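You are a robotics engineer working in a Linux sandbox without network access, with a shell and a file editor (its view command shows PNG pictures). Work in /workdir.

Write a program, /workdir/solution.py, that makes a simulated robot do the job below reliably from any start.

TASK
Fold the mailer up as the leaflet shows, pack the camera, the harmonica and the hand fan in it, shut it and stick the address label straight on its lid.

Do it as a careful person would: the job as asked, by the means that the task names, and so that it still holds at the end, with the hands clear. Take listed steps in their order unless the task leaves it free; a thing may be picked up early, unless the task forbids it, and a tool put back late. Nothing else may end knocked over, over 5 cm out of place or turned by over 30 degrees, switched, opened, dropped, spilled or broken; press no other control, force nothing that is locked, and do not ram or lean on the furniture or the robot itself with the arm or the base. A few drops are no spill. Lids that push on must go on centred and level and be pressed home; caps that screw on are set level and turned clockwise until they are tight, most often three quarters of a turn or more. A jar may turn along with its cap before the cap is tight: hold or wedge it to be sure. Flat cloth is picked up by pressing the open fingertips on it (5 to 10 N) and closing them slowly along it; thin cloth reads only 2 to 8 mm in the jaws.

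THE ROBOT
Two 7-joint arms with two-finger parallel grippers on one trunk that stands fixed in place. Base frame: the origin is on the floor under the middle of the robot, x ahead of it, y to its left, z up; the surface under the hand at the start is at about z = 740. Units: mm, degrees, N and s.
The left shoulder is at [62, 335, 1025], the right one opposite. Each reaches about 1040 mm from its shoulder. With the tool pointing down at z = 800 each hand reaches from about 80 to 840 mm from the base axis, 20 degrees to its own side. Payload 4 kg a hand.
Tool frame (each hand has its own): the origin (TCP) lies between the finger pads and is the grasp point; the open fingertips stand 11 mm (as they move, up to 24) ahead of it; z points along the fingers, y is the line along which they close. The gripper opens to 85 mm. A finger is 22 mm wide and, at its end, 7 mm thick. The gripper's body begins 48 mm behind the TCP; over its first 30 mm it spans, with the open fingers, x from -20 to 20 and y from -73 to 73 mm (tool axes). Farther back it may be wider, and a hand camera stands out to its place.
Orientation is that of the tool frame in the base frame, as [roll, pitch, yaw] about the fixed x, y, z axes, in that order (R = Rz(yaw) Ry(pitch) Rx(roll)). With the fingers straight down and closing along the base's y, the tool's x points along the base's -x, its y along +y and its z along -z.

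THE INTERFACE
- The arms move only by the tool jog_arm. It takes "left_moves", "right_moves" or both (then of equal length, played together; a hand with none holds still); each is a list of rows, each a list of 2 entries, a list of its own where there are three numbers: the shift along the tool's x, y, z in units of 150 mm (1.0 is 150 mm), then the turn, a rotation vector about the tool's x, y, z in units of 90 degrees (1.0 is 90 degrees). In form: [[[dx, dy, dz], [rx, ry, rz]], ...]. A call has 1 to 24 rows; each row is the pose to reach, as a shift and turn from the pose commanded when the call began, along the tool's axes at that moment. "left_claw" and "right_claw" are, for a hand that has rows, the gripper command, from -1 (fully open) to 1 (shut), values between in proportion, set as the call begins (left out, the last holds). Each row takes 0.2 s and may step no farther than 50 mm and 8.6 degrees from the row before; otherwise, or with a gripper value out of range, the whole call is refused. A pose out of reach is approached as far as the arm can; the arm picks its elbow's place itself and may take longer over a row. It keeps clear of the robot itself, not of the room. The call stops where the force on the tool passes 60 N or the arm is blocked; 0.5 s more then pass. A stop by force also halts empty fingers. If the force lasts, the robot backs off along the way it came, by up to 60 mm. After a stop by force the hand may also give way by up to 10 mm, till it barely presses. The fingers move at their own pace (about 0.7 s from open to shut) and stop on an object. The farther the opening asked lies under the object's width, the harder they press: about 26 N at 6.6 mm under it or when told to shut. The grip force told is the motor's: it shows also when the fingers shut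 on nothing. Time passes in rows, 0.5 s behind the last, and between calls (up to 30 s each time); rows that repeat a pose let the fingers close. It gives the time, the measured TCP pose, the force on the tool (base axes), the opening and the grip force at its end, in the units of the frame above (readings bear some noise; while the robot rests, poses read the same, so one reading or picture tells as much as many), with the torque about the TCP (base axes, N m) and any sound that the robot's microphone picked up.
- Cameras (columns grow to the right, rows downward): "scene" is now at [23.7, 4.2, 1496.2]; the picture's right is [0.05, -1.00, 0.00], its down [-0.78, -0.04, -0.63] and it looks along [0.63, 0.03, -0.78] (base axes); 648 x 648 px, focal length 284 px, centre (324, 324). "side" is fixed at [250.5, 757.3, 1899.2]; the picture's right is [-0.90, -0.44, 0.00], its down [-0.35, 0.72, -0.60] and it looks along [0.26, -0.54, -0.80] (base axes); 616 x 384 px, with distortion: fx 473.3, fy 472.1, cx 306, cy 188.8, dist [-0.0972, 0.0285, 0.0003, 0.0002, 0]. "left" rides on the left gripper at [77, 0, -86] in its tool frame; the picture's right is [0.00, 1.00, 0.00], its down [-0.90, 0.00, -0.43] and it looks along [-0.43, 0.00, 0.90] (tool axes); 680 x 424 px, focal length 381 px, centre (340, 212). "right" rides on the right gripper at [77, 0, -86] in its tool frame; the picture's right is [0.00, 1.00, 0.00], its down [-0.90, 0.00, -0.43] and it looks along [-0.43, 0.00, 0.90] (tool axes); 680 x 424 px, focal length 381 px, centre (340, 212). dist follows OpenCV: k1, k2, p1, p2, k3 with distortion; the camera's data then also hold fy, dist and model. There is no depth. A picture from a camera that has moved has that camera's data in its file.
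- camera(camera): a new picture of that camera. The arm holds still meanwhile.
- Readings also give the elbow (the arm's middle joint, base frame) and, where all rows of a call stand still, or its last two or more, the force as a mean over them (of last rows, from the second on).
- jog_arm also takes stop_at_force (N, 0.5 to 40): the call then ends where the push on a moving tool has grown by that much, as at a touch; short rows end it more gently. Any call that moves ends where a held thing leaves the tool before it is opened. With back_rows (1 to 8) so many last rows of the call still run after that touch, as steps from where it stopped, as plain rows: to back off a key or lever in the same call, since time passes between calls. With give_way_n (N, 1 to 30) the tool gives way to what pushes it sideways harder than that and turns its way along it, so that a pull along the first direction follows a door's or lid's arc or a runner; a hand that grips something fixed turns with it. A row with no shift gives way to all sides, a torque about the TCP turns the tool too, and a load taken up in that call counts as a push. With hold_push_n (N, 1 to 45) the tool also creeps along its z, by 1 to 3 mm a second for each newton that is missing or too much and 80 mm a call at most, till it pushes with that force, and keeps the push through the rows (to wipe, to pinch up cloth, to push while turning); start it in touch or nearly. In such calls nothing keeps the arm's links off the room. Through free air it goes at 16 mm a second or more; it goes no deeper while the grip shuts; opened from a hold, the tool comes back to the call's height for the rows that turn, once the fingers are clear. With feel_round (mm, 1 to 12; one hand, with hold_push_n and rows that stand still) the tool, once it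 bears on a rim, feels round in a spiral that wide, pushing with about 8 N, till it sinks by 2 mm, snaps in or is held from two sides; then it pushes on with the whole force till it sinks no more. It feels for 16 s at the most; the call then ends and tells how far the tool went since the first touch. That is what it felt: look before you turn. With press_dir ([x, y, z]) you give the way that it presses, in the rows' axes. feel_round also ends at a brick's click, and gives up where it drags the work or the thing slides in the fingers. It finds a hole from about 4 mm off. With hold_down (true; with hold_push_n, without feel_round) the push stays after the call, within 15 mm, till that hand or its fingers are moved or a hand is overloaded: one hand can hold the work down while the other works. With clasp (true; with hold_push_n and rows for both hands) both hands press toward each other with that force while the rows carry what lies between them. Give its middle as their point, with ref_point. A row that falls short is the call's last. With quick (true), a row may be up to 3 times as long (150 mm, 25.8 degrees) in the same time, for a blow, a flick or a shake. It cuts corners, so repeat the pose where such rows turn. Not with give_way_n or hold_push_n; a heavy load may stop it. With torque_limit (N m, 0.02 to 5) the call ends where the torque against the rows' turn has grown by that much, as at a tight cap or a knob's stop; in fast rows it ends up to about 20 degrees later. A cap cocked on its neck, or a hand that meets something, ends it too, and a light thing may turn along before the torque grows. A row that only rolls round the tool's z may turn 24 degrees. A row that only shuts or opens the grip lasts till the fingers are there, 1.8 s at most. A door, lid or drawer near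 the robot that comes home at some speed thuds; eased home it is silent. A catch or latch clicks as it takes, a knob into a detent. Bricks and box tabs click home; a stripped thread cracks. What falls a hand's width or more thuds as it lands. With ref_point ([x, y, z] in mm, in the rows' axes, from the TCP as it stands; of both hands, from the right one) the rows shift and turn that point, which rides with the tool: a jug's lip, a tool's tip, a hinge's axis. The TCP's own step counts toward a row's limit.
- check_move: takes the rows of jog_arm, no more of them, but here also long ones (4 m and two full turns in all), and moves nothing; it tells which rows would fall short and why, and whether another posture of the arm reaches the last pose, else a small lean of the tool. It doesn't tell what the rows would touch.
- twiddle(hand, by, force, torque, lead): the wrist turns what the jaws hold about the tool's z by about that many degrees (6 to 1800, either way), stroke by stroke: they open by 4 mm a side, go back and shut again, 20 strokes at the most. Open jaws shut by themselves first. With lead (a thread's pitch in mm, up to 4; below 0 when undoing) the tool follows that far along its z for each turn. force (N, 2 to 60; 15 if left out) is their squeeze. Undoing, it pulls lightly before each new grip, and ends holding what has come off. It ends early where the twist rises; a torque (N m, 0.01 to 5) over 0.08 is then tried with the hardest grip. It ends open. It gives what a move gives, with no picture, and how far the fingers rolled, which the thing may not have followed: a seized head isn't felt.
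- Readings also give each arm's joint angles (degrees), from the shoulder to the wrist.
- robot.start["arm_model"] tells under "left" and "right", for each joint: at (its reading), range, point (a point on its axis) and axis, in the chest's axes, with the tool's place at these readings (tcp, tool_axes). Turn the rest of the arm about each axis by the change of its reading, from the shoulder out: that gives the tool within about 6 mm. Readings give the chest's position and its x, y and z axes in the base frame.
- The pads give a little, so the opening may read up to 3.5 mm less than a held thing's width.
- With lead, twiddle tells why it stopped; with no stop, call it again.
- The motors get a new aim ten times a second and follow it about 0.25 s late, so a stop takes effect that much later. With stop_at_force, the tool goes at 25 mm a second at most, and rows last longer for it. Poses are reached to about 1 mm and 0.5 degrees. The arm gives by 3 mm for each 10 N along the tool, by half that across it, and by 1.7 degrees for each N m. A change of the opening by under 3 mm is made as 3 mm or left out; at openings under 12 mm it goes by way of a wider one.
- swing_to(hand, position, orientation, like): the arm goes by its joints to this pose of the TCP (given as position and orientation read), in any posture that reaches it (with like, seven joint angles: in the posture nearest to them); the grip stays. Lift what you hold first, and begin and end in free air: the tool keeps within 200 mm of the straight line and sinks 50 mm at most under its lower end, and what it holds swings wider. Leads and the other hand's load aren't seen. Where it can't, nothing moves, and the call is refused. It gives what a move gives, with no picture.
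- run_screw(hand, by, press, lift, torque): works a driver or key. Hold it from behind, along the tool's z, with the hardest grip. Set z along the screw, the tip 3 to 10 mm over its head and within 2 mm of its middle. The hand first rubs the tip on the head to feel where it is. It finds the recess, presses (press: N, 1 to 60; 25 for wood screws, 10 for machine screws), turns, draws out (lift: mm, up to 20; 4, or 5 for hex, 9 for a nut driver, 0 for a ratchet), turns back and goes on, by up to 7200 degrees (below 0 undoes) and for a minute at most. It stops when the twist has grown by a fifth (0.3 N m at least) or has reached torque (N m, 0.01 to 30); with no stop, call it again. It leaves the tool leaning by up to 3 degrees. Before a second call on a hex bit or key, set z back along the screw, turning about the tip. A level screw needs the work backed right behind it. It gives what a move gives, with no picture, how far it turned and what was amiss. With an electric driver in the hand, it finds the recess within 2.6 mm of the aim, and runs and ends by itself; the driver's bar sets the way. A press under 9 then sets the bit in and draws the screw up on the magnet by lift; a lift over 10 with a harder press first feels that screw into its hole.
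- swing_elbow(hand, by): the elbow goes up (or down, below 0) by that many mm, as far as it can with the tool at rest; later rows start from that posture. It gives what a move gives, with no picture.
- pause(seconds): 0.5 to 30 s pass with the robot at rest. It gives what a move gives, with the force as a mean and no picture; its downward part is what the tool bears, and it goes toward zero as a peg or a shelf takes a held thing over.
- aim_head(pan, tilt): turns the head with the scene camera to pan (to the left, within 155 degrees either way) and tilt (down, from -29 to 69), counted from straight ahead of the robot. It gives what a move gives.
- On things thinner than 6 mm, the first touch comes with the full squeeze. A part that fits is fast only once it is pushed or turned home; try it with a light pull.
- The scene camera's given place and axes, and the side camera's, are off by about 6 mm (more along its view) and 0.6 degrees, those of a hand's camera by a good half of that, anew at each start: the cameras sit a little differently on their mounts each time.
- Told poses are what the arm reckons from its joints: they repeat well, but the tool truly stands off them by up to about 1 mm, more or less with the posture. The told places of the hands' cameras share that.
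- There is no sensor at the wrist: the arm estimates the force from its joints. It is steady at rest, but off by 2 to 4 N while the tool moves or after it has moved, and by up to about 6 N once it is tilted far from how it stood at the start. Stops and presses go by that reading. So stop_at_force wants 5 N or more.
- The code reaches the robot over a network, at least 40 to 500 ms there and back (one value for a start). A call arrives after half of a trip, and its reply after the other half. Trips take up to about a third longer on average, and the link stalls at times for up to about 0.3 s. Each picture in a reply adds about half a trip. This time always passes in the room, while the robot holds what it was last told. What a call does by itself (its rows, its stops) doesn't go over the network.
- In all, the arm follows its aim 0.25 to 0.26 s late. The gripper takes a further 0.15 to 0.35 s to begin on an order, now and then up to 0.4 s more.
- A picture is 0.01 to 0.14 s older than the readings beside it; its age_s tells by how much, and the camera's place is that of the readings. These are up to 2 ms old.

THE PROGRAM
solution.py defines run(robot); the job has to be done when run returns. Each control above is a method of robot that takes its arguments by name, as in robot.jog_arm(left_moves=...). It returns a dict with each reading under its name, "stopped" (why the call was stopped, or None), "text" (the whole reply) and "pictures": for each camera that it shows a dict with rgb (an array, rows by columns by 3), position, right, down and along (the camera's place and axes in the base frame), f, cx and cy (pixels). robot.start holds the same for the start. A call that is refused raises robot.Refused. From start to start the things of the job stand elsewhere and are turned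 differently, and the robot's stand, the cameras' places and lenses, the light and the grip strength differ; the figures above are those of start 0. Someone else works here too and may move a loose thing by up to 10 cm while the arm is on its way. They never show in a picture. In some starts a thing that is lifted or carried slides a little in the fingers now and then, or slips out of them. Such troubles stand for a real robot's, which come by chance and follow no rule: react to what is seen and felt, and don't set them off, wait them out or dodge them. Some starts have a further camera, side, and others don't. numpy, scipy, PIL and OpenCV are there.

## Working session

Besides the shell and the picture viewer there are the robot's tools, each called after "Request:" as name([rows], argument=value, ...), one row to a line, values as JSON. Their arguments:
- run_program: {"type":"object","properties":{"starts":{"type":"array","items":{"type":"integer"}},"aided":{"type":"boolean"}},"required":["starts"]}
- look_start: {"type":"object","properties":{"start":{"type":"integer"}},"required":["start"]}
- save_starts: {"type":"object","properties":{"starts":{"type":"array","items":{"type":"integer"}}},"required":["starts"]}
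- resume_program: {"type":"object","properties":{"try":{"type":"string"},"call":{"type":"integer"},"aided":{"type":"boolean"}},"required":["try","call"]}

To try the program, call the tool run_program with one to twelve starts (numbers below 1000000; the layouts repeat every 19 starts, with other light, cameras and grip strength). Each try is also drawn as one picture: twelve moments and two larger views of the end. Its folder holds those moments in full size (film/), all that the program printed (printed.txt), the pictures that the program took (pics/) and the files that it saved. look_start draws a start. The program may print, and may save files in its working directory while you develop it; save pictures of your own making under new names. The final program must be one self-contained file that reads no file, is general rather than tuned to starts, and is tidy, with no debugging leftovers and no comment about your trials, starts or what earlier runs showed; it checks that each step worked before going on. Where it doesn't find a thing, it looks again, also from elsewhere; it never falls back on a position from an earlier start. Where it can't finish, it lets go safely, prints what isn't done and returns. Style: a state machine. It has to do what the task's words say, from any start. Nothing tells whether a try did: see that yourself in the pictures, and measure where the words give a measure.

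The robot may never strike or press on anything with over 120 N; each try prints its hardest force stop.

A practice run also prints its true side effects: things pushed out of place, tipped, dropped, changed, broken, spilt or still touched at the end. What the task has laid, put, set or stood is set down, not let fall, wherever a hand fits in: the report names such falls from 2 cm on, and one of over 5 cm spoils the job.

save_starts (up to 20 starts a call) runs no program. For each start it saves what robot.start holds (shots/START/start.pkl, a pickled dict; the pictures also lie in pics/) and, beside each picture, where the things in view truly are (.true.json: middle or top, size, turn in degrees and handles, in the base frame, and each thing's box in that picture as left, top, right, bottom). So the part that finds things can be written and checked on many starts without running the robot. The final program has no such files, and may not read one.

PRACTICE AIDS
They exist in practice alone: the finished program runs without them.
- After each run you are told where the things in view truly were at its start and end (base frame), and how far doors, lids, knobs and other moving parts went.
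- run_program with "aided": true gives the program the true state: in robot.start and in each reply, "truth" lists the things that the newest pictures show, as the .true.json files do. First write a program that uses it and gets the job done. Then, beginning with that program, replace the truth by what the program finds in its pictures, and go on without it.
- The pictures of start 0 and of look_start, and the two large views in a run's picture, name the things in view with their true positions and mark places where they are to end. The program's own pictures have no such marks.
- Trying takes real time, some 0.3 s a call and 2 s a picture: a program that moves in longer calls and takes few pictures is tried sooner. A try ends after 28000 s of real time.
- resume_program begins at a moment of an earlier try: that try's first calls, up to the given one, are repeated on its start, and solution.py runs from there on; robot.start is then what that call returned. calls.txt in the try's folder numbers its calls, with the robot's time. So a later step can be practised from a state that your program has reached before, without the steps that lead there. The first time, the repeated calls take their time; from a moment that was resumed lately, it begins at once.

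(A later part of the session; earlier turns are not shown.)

View /workdir/v/m.png

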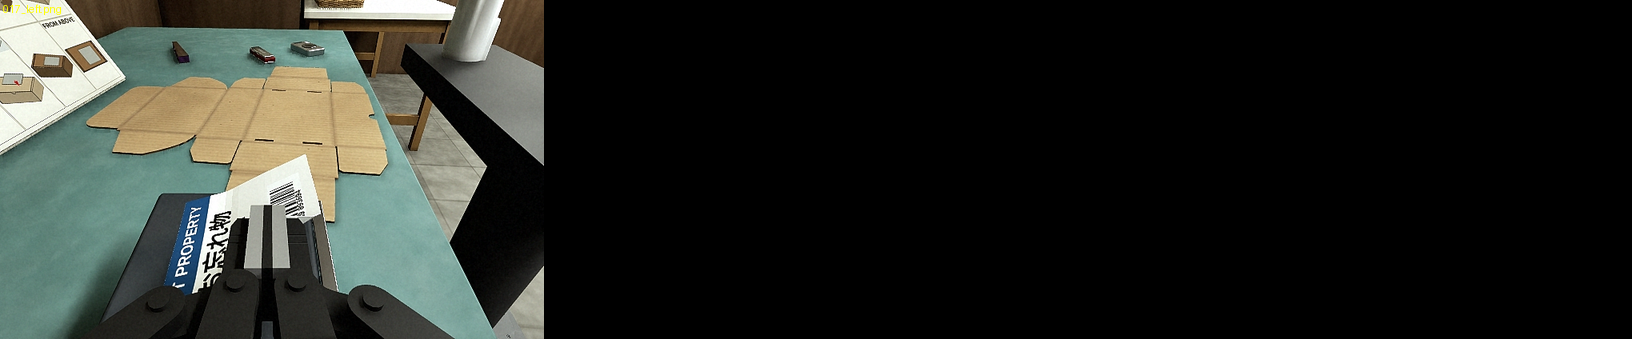

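```bash
cd /workdir; ls; ls dev; wc -l dev/*.py; cat dev/b.sh dev/last.sh
```

```text
dev
pics
runs
shots
solution.py
start0
tools_dump.py
v
b.sh
clear.py
dbg.py
e1.py
e2.py
e3.py
e4.py
e5.py
e6.py
e7.py
edge0.py
geo.py
kin.py
last.sh
lay.py
lib0.py
mock.py
mont.py
motion.py
r.py
r_full.py
r_pack.py
s1.py
s2.py
s3.py
   35 dev/clear.py
   58 dev/dbg.py
   15 dev/e1.py
   24 dev/e2.py
   23 dev/e3.py
   26 dev/e4.py
   20 dev/e5.py
   50 dev/e6.py
   85 dev/e7.py
   12 dev/edge0.py
   28 dev/geo.py
   31 dev/kin.py
   15 dev/lay.py
   95 dev/lib0.py
   78 dev/mock.py
   13 dev/mont.py
  219 dev/motion.py
   11 dev/r.py
   16 dev/r_full.py
   11 dev/r_pack.py
   68 dev/s1.py
   63 dev/s2.py
   84 dev/s3.py
 1080 total
cd /workdir && cat dev/motion.py dev/dbg.py dev/s1.py dev/s2.py dev/s3.py dev/r.py > solution.py
d=$(ls -d /workdir/runs/* | tail -1); echo $d; python3 - "$d" "${1:-0}" <<'P'
import sys
t=open(sys.argv[1]+'/printed.txt').read(); t=t[:max(0,len(t)-1900)]
print('\n'.join(l[:220] for l in t.split('\n')[int(sys.argv[2]):]))
P
```

```bash
cd /workdir; cat dev/motion.py dev/dbg.py
```

```text
import math
import re

import cv2
import numpy as np
from scipy.spatial.transform import Rotation

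TABLE = 740.0
HAND = {1: "left", -1: "right"}
DOWN = np.diag([-1.0, 1.0, -1.0])
HOME_JOINTS = [5.0, 30.0, -30.0, 75.0, 15.0, 80.0, 145.0]


class Trouble(Exception):
    """A step did not work out."""


def sin(degrees):
    return math.sin(math.radians(degrees))


def cos(degrees):
    return math.cos(math.radians(degrees))


def wrap(degrees, period=360.0):
    return (degrees + period / 2) % period - period / 2


def turn(vector):
    """Rotation matrix of a rotation vector in degrees."""
    return Rotation.from_rotvec(np.radians(vector)).as_matrix()


def attitude(yaw, lean=0.0, toward=0.0):
    """Fingers down and turned by yaw, then the wrist leant toward an azimuth."""
    return turn([-lean * sin(toward), lean * cos(toward), 0]) @ turn([0, 0, yaw]) @ DOWN


def split_attitude(axes, side):
    """Yaw, within the range of that arm's wrist, and the lean as a rotation vector."""
    back = -axes[:, 2]
    across = math.hypot(back[0], back[1])
    tilt = np.array([-back[1], back[0], 0]) * math.degrees(math.atan2(across, back[2])) / max(across, 1e-9)
    flat = turn(-tilt) @ axes @ DOWN
    yaw = math.degrees(math.atan2(flat[1, 0], flat[0, 0]))
    return side * ((side * yaw + 45) % 360 - 45), tilt


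def tip_reach(opening):
    """How far the fingertips stand ahead of the TCP."""
    return math.sqrt(57.5 ** 2 - (opening / 2 - 5.7) ** 2) - 33


TIP = (0.0, 0.0, tip_reach(0))


class Frame:
    """Axes on the table: u ahead, v to the left (to the right when mirrored), z up."""

    def __init__(self, x, y, yaw, side=1):
        self.origin = np.array([x, y, TABLE])
        self.yaw = yaw
        self.side = side
        self.axes = turn([0, 0, yaw])

    def mirrored(self, side):
        return Frame(self.origin[0], self.origin[1], self.yaw, side)

    def point(self, u, v, z):
        return self.origin + self.axes @ [u, self.side * v, z]

    def local(self, point):
        return (np.asarray(point) - self.origin) @ self.axes * [1, self.side, 1]

    def pose(self, point, yaw=0.0, lean=0.0, toward=0.0, ref=TIP):
        """The tool pose that puts the tool's point ref on the given point."""
        axes = self.axes @ attitude(self.side * yaw, lean, self.side * toward)
        return self.point(*point) - axes @ [ref[0], self.side * ref[1], ref[2]], axes

    def pinch(self, tip, back, camera):
        """The tool pose with the shut fingertips at a point, given the ways to the wrist and to the camera."""
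        z, x = (self.axes @ (np.array(way, float) * [1, self.side, 1]) for way in (-np.array(back), camera))
        return self.point(*tip) - TIP[2] * z, np.column_stack([x, np.cross(z, x), z])

    def touch(self, spot, yaw, lean=0.0, toward=0.0, gap=0.0):
        """The tool pose in which the shut fingertips touch a face, given as a point and its normal."""
        point, normal = spot
        across = np.abs(normal @ attitude(yaw, lean, toward))[:2] @ [11.0, 7.3]
        return self.pose(point + normal * (across + gap), yaw, lean, toward)


# Each panel's parent, the sheet axis (0 is u, 1 is v) that crosses its crease, and the crease's place on that axis.
CREASES = {"front": ("base", 0, -64.0), "back": ("base", 0, 64.0), "lid": ("back", 0, 133.0), "flap": ("lid", 0, 257.3),
           "front_ear": ("front", 1, 100.0), "back_ear": ("back", 1, 100.0), "wing": ("lid", 1, 92.4),
           "outer": ("base", 1, 103.2), "top": ("outer", 1, 172.3), "inner": ("top", 1, 179.2)}


def folded(panel, points, angles):
    """Where points of the flat sheet get to when the creases are bent by these angles."""
    points = np.array(points, float)
    while panel != "base":
        parent, axis, place = CREASES[panel]
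        outward = np.eye(3)[axis] * np.sign(place)
        pivot = outward * abs(place) + [0, 0, 1.5]
        points = (points - pivot) @ turn(np.cross(outward, [0, 0, 1]) * angles.get(panel, 0.0)).T + pivot
        panel = parent
    return points


def outside(panel, u, v, **angles):
    """A point on a panel's outer face, and the normal there."""
    point, behind = folded(panel, [(u, v, 0.0), (u, v, 1.0)], angles)
    return point, point - behind


class Arms:
    """Moves the two hands, named by their side (1 left, -1 right), through poses in the base frame."""

    def __init__(self, robot):
        self.robot = robot
        self.reading = robot.start
        self.aim = {side: self.pose(side) for side in HAND}

    def read(self, side, what):
        return np.array(self.reading[f"{HAND[side]}_{what}"], float)

    def pose(self, side):
        axes = Rotation.from_euler("xyz", self.read(side, "orientation"), degrees=True).as_matrix()
        return self.read(side, "position"), axes

    def force(self, side):
        return self.read(side, "contact_force")

    def opening(self, side):
        return float(self.read(side, "grip_width"))

    def note(self, reply):
        self.reading = {**self.reading, **reply}
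        return reply

    def steps(self, side, way, step, swing):
        poses = []
        start, axes = self.aim[side]
        for goal, goal_axes in way:
            spin = Rotation.from_matrix(axes.T @ goal_axes).as_rotvec(degrees=True)
            count = max(1, math.ceil(max(np.linalg.norm(goal - start) / step, np.linalg.norm(spin) / swing) - 1e-6))
            poses += [(start + (goal - start) * i / count, axes @ turn(spin * i / count)) for i in range(1, count + 1)]
            start, axes = goal, goal_axes
        return poses

    def rows(self, side, poses):
        start, axes = self.aim[side]
        return [[((p - start) @ axes / 150).tolist(),
                 (Rotation.from_matrix(axes.T @ r).as_rotvec(degrees=True) / 90).tolist()] for p, r in poses]

    def move(self, ways, grips=None, step=45.0, swing=8.4, carrying=False, **options):
        """Plays each hand's poses, together, and tells whether a touch that was asked for ended them early."""
        grips = dict(grips or {})
        ways = {side: ways.get(side) or [self.aim[side]] for side in {*ways, *grips}}
        shortfalls = 0
        while ways:
            paths = {side: self.steps(side, way, step, swing) for side, way in ways.items()}
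            length = min(24, max(map(len, paths.values())))
            call = {HAND[side] + "_moves": self.rows(side, (path + path[-1:] * length)[:length]) for side, path in paths.items()}
            call.update({HAND[side] + "_claw": float(np.clip(1 - width / 42.5, -1, 1)) for side, width in grips.items()})
            stopped = self.note(self.robot.jog_arm(**call, **options))["stopped"]
            if stopped:
                self.aim = {side: self.pose(side) for side in HAND}
                if "left the tool" in stopped and not carrying:
                    row = int(re.search(r"row (\d+)", stopped + " row 1").group(1))
                    grips, ways = {}, {side: path[row - 1:] or path[-1:] for side, path in paths.items()}
                    continue
                if "stop_at_force" in options:
                    return True
                raise Trouble(stopped)
            self.aim.update({side: path[:length][-1] for side, path in paths.items()})
            short = [side for side in paths if self.fell_short(side)]
            self.aim.update({side: self.pose(side) for side in short})
            if short: print("SHORT", short, [l[:260] for l in self.reading["text"].split("\n") if "short by" in l])
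            shortfalls += bool(short)
            if shortfalls > 3:
                raise Trouble("a hand could not reach its pose")
            grips = {}
            ways = {side: path[length:] or path[-1:] for side, path in paths.items() if path[length:] or side in short}
        return False

    def fell_short(self, side):
        (position, axes), (aim, aim_axes) = self.pose(side), self.aim[side]
        load = np.linalg.norm(self.force(side))
        twist = math.degrees(Rotation.from_matrix(axes.T @ aim_axes).magnitude())
        return np.linalg.norm(position - aim) > 5 + 0.8 * load or twist > 3 + 0.15 * load

    def grip(self, grips):
        return self.move({}, grips)

    def shifted(self, side, shift):
        position, axes = self.aim[side]
        return position + shift, axes

    def backed(self, side, distance):
        return self.shifted(side, -distance * self.aim[side][1][:, 2])

    def route(self, side, goal, height):
        """Up to a height over the table, across while turning, and down to the goal."""
        start, axes = self.aim[side]
        a, b = (np.array([p[0], p[1], max(p[2], TABLE + height)]) for p in (start, goal[0]))
        (yaw_a, tilt_a), (yaw_b, tilt_b) = split_attitude(axes, side), split_attitude(goal[1], side)
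        spin = math.hypot(yaw_b - yaw_a, np.linalg.norm(tilt_b - tilt_a))
        count = max(1, math.ceil(max(np.linalg.norm(b - a) / 44, spin / 8)))
        way = [(a + (b - a) * k, turn(tilt_a + (tilt_b - tilt_a) * k) @ attitude(yaw_a + (yaw_b - yaw_a) * k))
               for k in np.linspace(0, 1, count + 1)]
        return way + [goal]

    def travel(self, goals, height, grips=None):
        return self.move({side: self.route(side, goal, height) for side, goal in goals.items()}, grips)

    def picture(self, camera):
        return self.note(self.robot.camera(camera=camera))["pictures"][camera]


# ---- development helpers
SH={'mailer ':'','left ':'L','right ':'R','front ':'f','back ':'b','inner wall':'in','outer wall':'out','wall top':'top','lid wing':'wing','tuck flap':'tuck'}
def truth(a): return {t['name']:t for t in a.reading.get('truth',[])}
def tr(a,tag='',joints=False):
    o=[]
    for n,t in truth(a).items():
        if n=='mailer': o.append(f"M{[int(c) for c in t['centre']]}y{t['yaw']+90:.0f}t{t['tilt']}".replace(' ',''))
        elif 'now' in t:
            for k,v in SH.items(): n=n.replace(k,v)
            if abs(t['now'])>1.6: o.append(f"{n}={t['now']:.0f}")
    L=a.reading
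    f=lambda s:str([int(round(x)) for x in a.force(s)]).replace(' ','')
    ex=[]
    for s in HAND:
        e=np.linalg.norm(a.pose(s)[0]-a.aim[s][0]); r=np.degrees(Rotation.from_matrix(a.pose(s)[1].T@a.aim[s][1]).magnitude())
        if e>3+0.5*np.linalg.norm(a.force(s)) or r>3: ex.append(f'{HAND[s]} OFF {e:.0f}mm {r:.0f}deg')
        q=a.read(s,'joint angles'); m=np.minimum(q-[-175,-126,-175,2,-175,-117,-175],[175,126,175,145,175,117,175]-q)
        if joints or m.min()<6: ex.append(HAND[s][0]+str([int(x) for x in q]).replace(' ',''))
    if L['stopped']: ex.append('STOP '+L['stopped'][:100])
    print(tag,f"t{L['t']:.0f}",' '.join(sorted(o)),'FL'+f(1),'FR'+f(-1),*ex,*[l for l in L['text'].split('\n') if 'sound' in l or 'heard' in l or 'click' in l])
CENT={'mailer':(0,0),'mailer back wall':(98.6,0),'mailer front wall':(-98.1,0),'mailer lid':(195.4,0),'mailer tuck flap':(288.6,0)}
for sd,sg in (('left',1),('right',-1)):
    for n,(u,v) in {'back ear':(97.2,128.9),'front ear':(-97.2,128.9),'inner wall':(0,213.2),'lid wing':(196,118.4),'outer wall':(0,137.9),'wall top':(0,175.9)}.items(): CENT[f'mailer {sd} {n}']=(u,sg*v)
def true_box(a):
    T=truth(a)
    flat=[t for n,t in T.items() if n in CENT and t['centre'][2]<742.5]
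    if len(flat)<3: m=T['mailer']; return Frame(m['centre'][0],m['centre'][1],m['yaw']+90)
    A=np.array([CENT[t['name']] for t in flat],float); c=np.array([t['centre'][:2] for t in flat],float)
    za=(A-A.mean(0))@[1,1j]; zc=(c-c.mean(0))@[1,1j]; w=(zc*za.conj()).sum(); w/=abs(w)
    o=c.mean(0)@[1,1j]-w*(A.mean(0)@[1,1j])
    return Frame(o.real,o.imag,np.degrees(np.angle(w)))
def ang(a,name,default=None):
    t=truth(a).get('mailer '+name); return t['now'] if t else default
WORLD=Frame(0,0,0)
def home(a):
    for s in (-1,1):
        if a.read(s,'joint angles')[6]<0:
            p,_=WORLD.mirrored(s).pose((480,230,270))
            a.note(a.robot.swing_to(hand=HAND[s],position=p.tolist(),orientation=[180,0,180],like=HOME_JOINTS)); a.aim[s]=a.pose(s)
def back_angle(a,C):
    for k in range(4):
        T=truth(a)
        if 'mailer back wall' in T: return T['mailer back wall']['now']
        if 'mailer lid' in T:
            u,v,z=C.local(T['mailer lid']['centre']); return np.degrees(np.arctan2(z-1.5,u-64))
        a.picture('scene')
    return 72
import json
LOG=open('log.jsonl','w') if 'MOCK' not in globals() else None
_note=Arms.note
def _logged(self,reply):
    r=_note(self,reply)
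    if LOG:
        LOG.write(json.dumps({k:v for k,v in reply.items() if k not in('pictures','text','arm_model')},default=lambda o:o.tolist())+'\n'); LOG.flush()
    return r
Arms.note=_logged
```

```bash
cd /workdir; cat dev/s1.py dev/s2.py
```

```text
def ease(a,s,want=(0,0,0)):
    lat=a.force(s)-want; lat[2]=0
    a.move({s:[a.shifted(s,0.5*lat)]},step=4)
def pinch_front(F,v,theta,depth=27,side=0):
    p,R=F.pose((-64,v,69-depth),90,side,90)
    T=turn(F.axes@[0,theta-90,0]); o=F.point(-64,v,1.5)
    return o+T@(p-o),T@R
def front_wall(a,F):
    V=35
    def arc(phi,r,lean,W=38,up=0,dz=0):
        return F.pose((-64-r*cos(phi)-1.5*sin(phi),V,1.5+r*sin(phi)-1.5*cos(phi)+dz),90,lean,180,(0,W/2,tip_reach(W)-up))
    away=-90+max(0,-F.yaw)
    hold=lambda z:F.pose((35,V-15,z),away-90,42,away)
    a.travel({-1:hold(30),1:arc(0,73,6.5,dz=30)},120,{1:38,-1:0}); a.picture('scene')
    a.move({-1:[hold(8),hold(-12)],1:[arc(0,73,6.5,dz=6),arc(0,73,6.5,dz=-4)]},step=6)
    ease(a,-1,F.axes@[5,0,0])
    a.move({1:[arc(0,55.5,6.5,dz=-4),arc(0,55.5,6.5),arc(6,55.5,6.5)]},step=3)
    a.move({1:[arc(*k) for k in ((14,55.5,7),(22,56,9),(30,57,11),(38,58,12),(46,59,12))]},step=5)
    if ang(a,'front wall',30)<15: raise Trouble('slip')
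    a.move({1:[arc(34,70,12),arc(26,80,12)]},step=15)
    a.grip({1:60})
    a.move({1:[arc(15,76,12,60,15),arc(15,61,12,60,15)]},step=6)
    a.move({1:[arc(p,r,l,60,15) for p,r,l in ((25,61,12),(35,62,10),(45,63,7),(55,65,3))]+[pinch_front(F,V,90)]},step=6)
    a.grip({1:0}); tr(a,'pinched'); print(a.opening(1))
    a.move({-1:[hold(10)]}); a.move({-1:[a.backed(-1,150)]})
def park(a,sides=HAND,grips=None,h=150): a.travel({s:WORLD.mirrored(s).pose((440,400,260),25) for s in sides},h,grips)
def rolled(F,pose,v,deg):
    R=turn(F.axes@[-deg*F.side,0,0]); o=F.point(0,v,0); return o+R@(pose[0]-o),R@pose[1]
def place(a,C):
    park(a,[-1])
    up=np.array([0,0,3.]); g=pinch_front(C,35,90)
    a.move({1:[a.shifted(1,up),(g[0]+up,g[1]),g]},step=12,swing=3)
    a.move({1:[pinch_front(C,35,t) for t in (97,104,111,118,125,132,124,116,108,100,92,84,76,68)]})
def behind_lid(C,th,v=99):
    k=lambda *y:np.interp(th,[17,40,60,90,112,140],y)
    return C.mirrored(-1).touch(outside('back',64+k(130,130,126,120,120,120),v,back=th),90,k(74,76,72,60,52,40),k(90,82,72,65,60,60))
def press(a,s,at):
    a.travel({s:at(40)},100,{s:0}); a.move({s:[at(15),at(-8)]},step=6); ease(a,s)
def unpress(a,s):
    a.move({s:[a.shifted(s,[0,0,25])]},step=12); a.move({s:[a.backed(s,50)]})
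def locate(a):
    for k in range(3):
        a.picture('scene')
        if 'mailer' in truth(a): return true_box(a)
def back_wall(a,C):
    g=a.aim[1]; back=lambda th,v=99:behind_lid(C,th,v)
    rolls=[rolled(C,g,247,r) for r in (5,10,14)]
    a.move({1:rolls},step=15)
    a.travel({-1:back(17,v=180)},120,{-1:0})
    a.move({-1:[back(17)]},step=20); tr(a,'under')
    a.move({1:rolls[-2::-1]+[g]},step=12); tr(a,'lowered')
    a.grip({1:40}); a.move({1:[a.backed(1,55)]})
    press(a,1,lambda z:C.pose((-10,20,z),0,22,140)); C=locate(a); tr(a,'held')
    a.move({-1:[back(t) for t in range(24,105,8)]}); tr(a,'104')
    a.move({-1:[back(t) for t in range(98,25,-8)]}); tr(a,'relaxed')
    unpress(a,1); press(a,1,lambda z:C.pose((-5,182,z),0,35,90)); C=locate(a); tr(a,'held2')
    a.move({-1:[back(t) for t in range(32,105,8)]}); tr(a,'104')
    a.move({-1:[back(t) for t in range(110,141,6)]}); a.note(a.robot.pause(seconds=2)); tr(a,'146')
    a.move({-1:[back(t) for t in range(134,49,-6)]+[back(48,v=200)]}); tr(a,'done')
    unpress(a,1)
def overbend(a,C):
    press(a,1,lambda z:C.pose((28,0,z),0,40,95)); C=locate(a); F=C.mirrored(-1)
    push=lambda t,r=57:F.touch(outside('front',-64-r,35,front=t),270,np.interp(t,[70,150],[20,15]),180)
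    a.travel({-1:F.pose((-90,190,130),180,10,120)},130); a.travel({-1:push(50,62)},130)
    a.move({-1:[push(t) for t in range(62,143,8)]})
    a.move({-1:[push(t) for t in range(145,175,3)]}); a.note(a.robot.pause(seconds=2)); tr(a,'held')
    a.move({-1:[push(t) for t in range(166,75,-6)]+[push(76,110)]}); tr(a,'rel')
    unpress(a,1); a.travel({-1:F.pose((-40,260,150),120,30,90)},150)
def hold_front(a,box,s,theta=90,lean=15):
    H=box.mirrored(s); v=55-(lean-15)*.3
    a.travel({s:pinch_front(H,v,theta,-10,lean)},110,{s:40}); a.move({s:[pinch_front(H,v,theta,27,lean)]},step=15); a.grip({s:0})
    a.move({s:[pinch_front(H,v,90,27,lean)]},step=12,swing=5)
def let_go(a,s,W=45):
    a.grip({s:W}); a.move({s:[a.backed(s,70)]})
def ears(a,F,thb):
    s=F.side
    back=lambda e,gap=0:F.touch(outside('back_ear',100,144,back=thb-np.interp(e,[0,40],[0,6]),back_ear=e),0,55,np.interp(e,[60,150],[88,112]),gap)
    front=lambda e:F.touch(outside('front_ear',-102,144,front=90,front_ear=e),0,15,90)
    p=back(0,18); pre=(p[0]-45*p[1][:,2],p[1])
    a.travel({s:pre},150,{s:0}); a.move({s:[p]},step=20)
    a.move({s:[back(e) for e in range(0,151,10)]}); a.picture('scene'); tr(a,'back ear 150'); assert ang(a,'left back ear' if s>0 else 'right back ear',120)>100
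    a.move({s:[back(e) for e in range(138,50,-12)]+[back(54,25)]})
    a.travel({s:front(-60)},100)
    a.move({s:[front(e) for e in range(-50,171,11)]}); a.note(a.robot.pause(seconds=2))
    a.move({s:[front(e) for e in range(160,60,-10)]}); a.move({s:[a.shifted(s,[0,0,70])]}); a.picture(HAND[s])
def behind_side(F,t,yaw=90,U=-20):
    return F.touch(outside('inner',U*t/90,225,outer=t),yaw,np.interp(t,[35,55,90],[56,58,30]),np.interp(t,[40,90],[90,105]))
def raise_side(a,F,pivot):
    s=F.side; g=a.aim[-s]; H=F.mirrored(-s)
    roll=np.degrees(np.arcsin(118/(pivot+247))); end=(pivot+247)*cos(roll)-pivot
    rolls=[rolled(H,g,pivot,roll*k) for k in (.25,.5,.75,1)]
    a.travel({s:F.pose((0,end+50,140),90,55,90)},150,{s:0}); a.move({-s:rolls},step=15,swing=4)
    a.move({s:[F.pose((0,end+22,76),90,55,90),F.pose((0,end-22,60),90,55,90)]},step=20); a.picture('scene'); tr(a,'under')
    a.move({-s:rolls[-2::-1]+[g],s:[behind_side(F,35)]},step=8,swing=3)
    a.move({s:[behind_side(F,t) for t in range(40,91,5)]}); a.note(a.robot.pause(seconds=1)); tr(a,'90')
    a.move({s:[behind_side(F,t) for t in range(82,33,-8)]}); a.move({s:[a.backed(s,60)]}); tr(a,'raised')
def pinch_lid(H,depth=26,**angles):
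    d=np.array([cos(55),sin(55),0]); tip=np.array([254,90,1.5])-depth*d
    p,b,c=folded('lid',[tip,tip+d,tip+[d[1],-d[0],0]],angles)
    return H.pinch(p,b-p,c-p)
def hold_lid(a,H,thb):
    s=H.side
    a.travel({s:pinch_lid(H,-25,back=thb)},200,{s:60}); a.move({s:[pinch_lid(H,back=thb)]},step=15); a.grip({s:0})
    def held(th,sink=0):
        p,R=pinch_lid(H,back=th,lid=min(0,82-th)); return p-[0,0,sink],R
    a.move({s:[held(th) for th in np.linspace(thb,95,7)]}); a.picture('scene'); tr(a,f'lid up {a.opening(s)}')
    for sink in range(4,13,2):
        a.move({s:[held(95,sink)]})
        if a.force(s)[2]>18: break
    a.move({s:[held(101,sink)]},step=3)
    tr(a,f'pressed {sink}')
def roll_in(a,F):
    s=F.side; U=-20
    p=behind_side(F,33); a.travel({s:(p[0]-50*p[1][:,2],p[1])},150,{s:0}); a.move({s:[p]},step=25)
    a.move({s:[behind_side(F,t) for t in range(40,91,5)]+[behind_side(F,90,y) for y in range(82,-1,-8)]}); a.picture('scene'); tr(a,'90')
    def over(b,W=56):
        spot,n=outside('inner',U,179.2+np.interp(b,[0,90],[49,46]),outer=91,top=b/2,inner=b/2)
        return F.pose(spot,0,np.interp(b,[20,60],[17,8]),np.interp(b,[20,60],[115,180]),(0,-W/2-7.3,tip_reach(W)))
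    a.grip({s:56})
    a.move({s:[over(b) for b in range(30,91,10)]},step=8)
    for b,out in ((14,112),(28,107),(40,105.5),(52,105.5)):
        r=np.interp(b,[0,90],[42,33]); v=96.3-r*cos(b)-1.5*sin(b); z=70.6-r*sin(b)+1.5*cos(b); W=out-v
        a.move({s:[F.pose((U,v,z+1.5),0,8,180,(0,-W/2,tip_reach(W)))]},{s:W},step=4)
        if a.force(s)[2]>20: tr(a,b); raise Trouble('jam')
    def at(W,al):
        return F.pose((U,105,70),0,math.hypot(8,al),180+math.degrees(math.atan2(al,8)),(0,W/2,tip_reach(W)-29))
    a.move({s:[at(39,15)]},{s:39},step=3,swing=3); a.move({s:[at(29,15)]},{s:29},step=2)
    a.move({s:[at(19,15)]},{s:0},step=2); tr(a,f'shut {a.opening(s)}')
    a.move({s:[at(10,0)]},step=2,swing=3)
    a.move({s:[at(18,19)]},step=2,swing=3); tr(a,f'al19 {a.opening(s)}')
    a.grip({s:40}); a.move({s:[a.backed(s,70)]}); a.picture(HAND[s]); tr(a,'up')
```

```bash
cd /workdir; cat dev/s3.py; echo ------; cat dev/r.py; echo ------; cat dev/r_full.py; echo -----; cat dev/r_pack.py
```

```text
def seat(a,F):
    s=F.side; at=lambda z:F.pose((0,99,z),0,0,90)
    a.travel({s:at(90)},110,{s:0}); a.move({s:[at(76),at(61)]},step=4); a.picture('scene'); tr(a,'seated'); a.move({s:[at(120)]}); tr(a,'after')
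ITEMS={'camera':(54,0,(3,24,3)),'harmonica':(28,0,(3,-33,3)),'hand fan':(26,-90,(-8,0,23))}
def reaching(side,point):
    """The least lean, and its azimuth, with which a hand pointing down reaches a point."""
    way=np.array([62,335*side,1025])-point; toward=math.degrees(math.atan2(way[1],way[0]))
    for lean in range(0,45,2):
        if np.linalg.norm(way+334*attitude(0,lean,toward)[:,2])<700: break
    return lean,toward
def pack(a,C,name,T):
    W,yaw,(u,v,z)=ITEMS[name]
    for k in range(4):
        x,y,_=T['centre']
        py=wrap(T['yaw']+60,180)-60; py-=180*(py>30)
        lean,toward=reaching(-1,np.array([x,y,TABLE+50])); kept=lean*cos(toward-py)
        ref=(0,0,tip_reach(W)); low=3+11*abs(sin(kept))+(W/2+7)*abs(sin(lean)*sin(toward-py))
        pick=lambda h:WORLD.pose((x,y,h+low),py,lean,toward,ref=ref)
        a.travel({-1:pick(60)},100,{-1:min(85,W+30)}); a.picture('right'); N=truth(a).get(name,T)
        if N['centre']==T['centre']: break
        T=N
    put=lambda h,du=0,dv=0:C.pose((u+du,v+dv,z+h+low),yaw,kept,yaw,ref=ref)
    gate=put(105-z,-45,-250-v); over=put(105-z,-20)
    a.move({-1:[pick(0)]},step=20); a.grip({-1:0}); w=a.opening(-1)
    a.move({-1:[pick(50)]}); a.travel({-1:gate},80); a.move({-1:[over,put(80-z)]}); a.move({-1:[put(12)]},step=25); a.move({-1:[put(0)]},step=5); tr(a,f'{name} {w} {lean}')
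    a.grip({-1:w+9}); a.move({-1:[put(80-z),over]}); a.picture('right'); t=truth(a).get(name); print(t and (C.local(t['centre']).round(),t['yaw'],t.get('tilt')))
    a.move({-1:[gate]})
def pinch_flap(H,lid,flap=0,depth=28,side=25,v=35):
    d=np.array([cos(side),sin(side),0]); tip=np.array([320-depth,v,1.5])
    p,b,c=folded('flap',[tip,tip+d,tip+[-d[1],d[0],0]],dict(back=90,lid=lid,flap=flap))
    return H.pinch(p,b-p,p-c)
def hold_flap(a,H,lid):
    s=H.side
    a.travel({s:pinch_flap(H,lid,depth=-15)},290,{s:70}); a.move({s:[pinch_flap(H,lid)]},step=15); a.grip({s:0})
    a.move({s:[pinch_flap(H,l) for l in np.linspace(lid,0,4)]})
    for k in range(4):
        a.move({s:[a.shifted(s,[0,0,-2])]})
        if a.force(s)[2]>8: break
    tr(a,f'flap held {a.opening(s)} {k}')
def wing(a,F):
    s=F.side
    at=lambda e,gap=0:F.touch(outside('wing',208,137,back=90,wing=e),25,60,np.interp(e,[40,165],[85,125]),gap)
    p=at(0,16); a.travel({s:(p[0]-45*p[1][:,2],p[1])},150,{s:0}); a.move({s:[p]},step=20)
    a.move({s:[at(e) for e in range(0,171,10)]}); a.note(a.robot.pause(seconds=2)); a.picture('scene'); tr(a,'wing 170')
    a.move({s:[at(e) for e in range(160,60,-10)]}); a.move({s:[a.backed(s,80)]}); tr(a,'wing')
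def shut(a,C,lid,flap):
    L,R=C,C.mirrored(-1); W=68; ref=(0,W/2,tip_reach(W))
    stop=lambda gap:L.touch(outside('back',112,0,back=90),90,60,62,gap)
    def span(l,f,r=47,gap=0):
        spot,n=outside('flap',257.3+r,0,back=90,lid=l,flap=f); spot=spot+gap*n
        q,m=outside('lid',200,0,back=90,lid=l)
        lean=next((x for x in range(0,40) if (spot+W*np.array([cos(x),0,sin(x)])-q)@m>0),0) if l>35 else 0
        return R.pose(spot,90,lean,180,ref)
    p=stop(25); a.travel({1:(p[0]-170*p[1][:,2],p[1])},120,{1:0}); a.move({1:[p]})
    a.travel({-1:span(lid,flap,40,25)},280,{-1:W}); a.move({-1:[span(lid,flap,40)]},step=10)
    a.move({-1:[span(lid+(25-lid)*k,flap+(62-flap)*k,40+5*k) for k in np.linspace(0,1,9)]}); tr(a,'1')
    a.move({1:[stop(6),stop(-1)]},step=6); tr(a,'stop')
    a.move({-1:[span(25+20*k,62+33*k) for k in np.linspace(0,1,9)]}); a.picture('scene'); tr(a,'45,95')
    a.move({-1:[span(45+7*k,95+20*k) for k in np.linspace(0,1,6)]}); tr(a,'52,115')
    a.move({-1:[span(*k) for k in ((56,114),(60,112),(64,110))]}); tr(a,'64,110')
    a.move({-1:[span(*k) for k in ((68,107,39),(72,104,31),(76,101,23))]}); a.picture('scene'); tr(a,'76')
    top=lambda z,u=-75:R.pose((u,0,z),90,0,180,ref)
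    a.move({-1:[top(88,-70),top(80),top(70)]},step=3); tr(a,'shut')
    a.move({-1:[top(90)],1:[stop(25)]},step=4); a.note(a.robot.pause(seconds=3)); tr(a,'free')
    a.move({-1:[top(180)]})
def pinch_tab(F,point,slope,phi,back=0):
    t=np.array([-cos(slope),0,sin(slope)]); v=np.array([0,1.,0])
    b=-cos(phi)*t+sin(phi)*v
    return F.pinch(np.array(point)+back*b,b,sin(phi)*t+cos(phi)*v)
CAMERA_AT=np.array([77.,0,-86]); CAMERA_AXES=np.column_stack([[0,1,0],[-.9026,0,-.4305],[-.4305,0,.9026]])
def look_pose(target,along,right,dist):
    along=np.array(along)/np.linalg.norm(along); r=np.array(right,float); r-=along*(r@along); r/=np.linalg.norm(r)
    R=np.column_stack([r,np.cross(along,r),along])@CAMERA_AXES.T
    return np.array(target)-along*dist-R@CAMERA_AT,R
def lab(a,tag):
    T=truth(a); print(tag,[(T[n]['centre'],T[n]['yaw'],T[n]['tilt'],T[n]['foot_top_z']) for n in ('address label','label feeder') if n in T],a.force(1).round(),a.force(-1).round(),a.opening(1))
def peel(a,D,phi):
    g=lambda back=0:pinch_tab(D,(-34,5,79),10,phi,back)
    a.travel({1:g(50)},130,{1:26}); a.move({1:[g()]},step=12); a.picture('left'); lab(a,'at')
    a.grip({1:0}); lab(a,'shut')
    def at(s,b): return pinch_tab(D,(-12+s-(22+s)*cos(b),5,75+(22+s)*sin(b)),b,phi)
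    a.move({1:[at(5,25),at(15,35),at(30,40)]},step=4); a.picture('scene'); lab(a,'half')
    a.move({1:[at(45,40),at(60,40),at(80,40)]},step=4); a.picture('left'); lab(a,'off')
    a.move({1:[pinch_tab(D,(-20,5,190),30,phi)]},step=15); a.picture('left'); a.picture('scene'); lab(a,'up')
------
def run(robot):
    a=Arms(robot); D=Frame(469,398,5); phi=100
    def L(tag):
        T=truth(a); t=T.get('address label',{}); f=T.get('label feeder',{}); print(tag,t.get('centre'),t.get('foot_top_z'),t.get('tilt'),t.get('size'),f.get('centre'),a.force(1).round(),a.opening(1),*[l for l in a.reading['text'].split('\n') if 'heard' in l])
    a.move({-1:a.route(-1,look_pose(D.point(15,0,120),D.axes@[0.15,1,-.35],D.axes@[1,0,0],230),200)}); a.picture('right'); L('0')
    for up in (4,4,4,4,10,20):
        a.move({1:[a.shifted(1,[0,0,up])]},step=3); L(up)
        if a.force(1)[2]<-8: break
    a.picture('right')
    for b in (60,30,0):
        a.move({1:[pinch_tab(D,(-10,24,200),b,phi)]}); a.picture('right'); L(b)
------
def run(robot):
    a=Arms(robot); box=true_box(a); home(a)
    front_wall(a,box)
    C=Frame(470,36,0)
    place(a,C); back_wall(a,C); C=locate(a); overbend(a,C)
    park(a,h=200); C=locate(a); tr(a,'parked')
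    thb=back_angle(a,C); assert thb>55
    hold_front(a,C,-1); ears(a,C,thb); raise_side(a,C,247)
    park(a,[1]); let_go(a,-1); park(a,[-1]); C=locate(a); tr(a,'swap')
    hold_front(a,C,1); ears(a,C.mirrored(-1),thb); raise_side(a,C.mirrored(-1),104)
    hold_lid(a,C.mirrored(-1),thb-4); let_go(a,1)
    roll_in(a,C)
    hold_front(a,C,1,lean=38)
    H=C.mirrored(-1); a.move({-1:[pinch_lid(H,back=90,lid=l) for l in (-20,-27,-34,-41,-34,-26,-20)]}); let_go(a,-1,60); tr(a,'lid back')
    roll_in(a,H)
    let_go(a,1); park(a,h=200); locate(a); tr(a,'end')
-----
def run(robot):
    a=Arms(robot); C=Frame(469,45,3); H=C.mirrored(-1)
    a.move({-1:[a.shifted(-1,[0,-4,3])]},{-1:40}); a.move({-1:[a.backed(-1,70)]}); let_go(a,1); park(a,[1])
    seat(a,H); park(a,[-1]); seat(a,C); park(a,h=200); C=locate(a); H=C.mirrored(-1); T=truth(a) or {n:{'centre':c,'yaw':y} for n,c,y in (('camera',(452,-350,0),123),('harmonica',(566,-276,0),-61),('hand fan',(787,-295,0),117))}
    for n in ITEMS: pack(a,C,n,T[n])
    park(a,[-1]); C=locate(a); H=C.mirrored(-1); lid=ang(a,'lid',-15)+ang(a,'back wall',90)-90; tr(a,f'packed {lid}')
    hold_flap(a,C,lid); wing(a,H); park(a,[-1]); let_go(a,1,60); park(a,[1],h=290)
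    hold_flap(a,H,-3); wing(a,C); park(a,[1])
    a.move({-1:[pinch_flap(H,-f/5,f) for f in [*range(0,101,10),*range(90,45,-10)]]}); let_go(a,-1,40); park(a,[-1],h=290); C=locate(a); tr(a,'prefolded')
    shut(a,C,ang(a,'lid',-10),ang(a,'tuck flap',50))
    park(a); locate(a); tr(a,'end')
```

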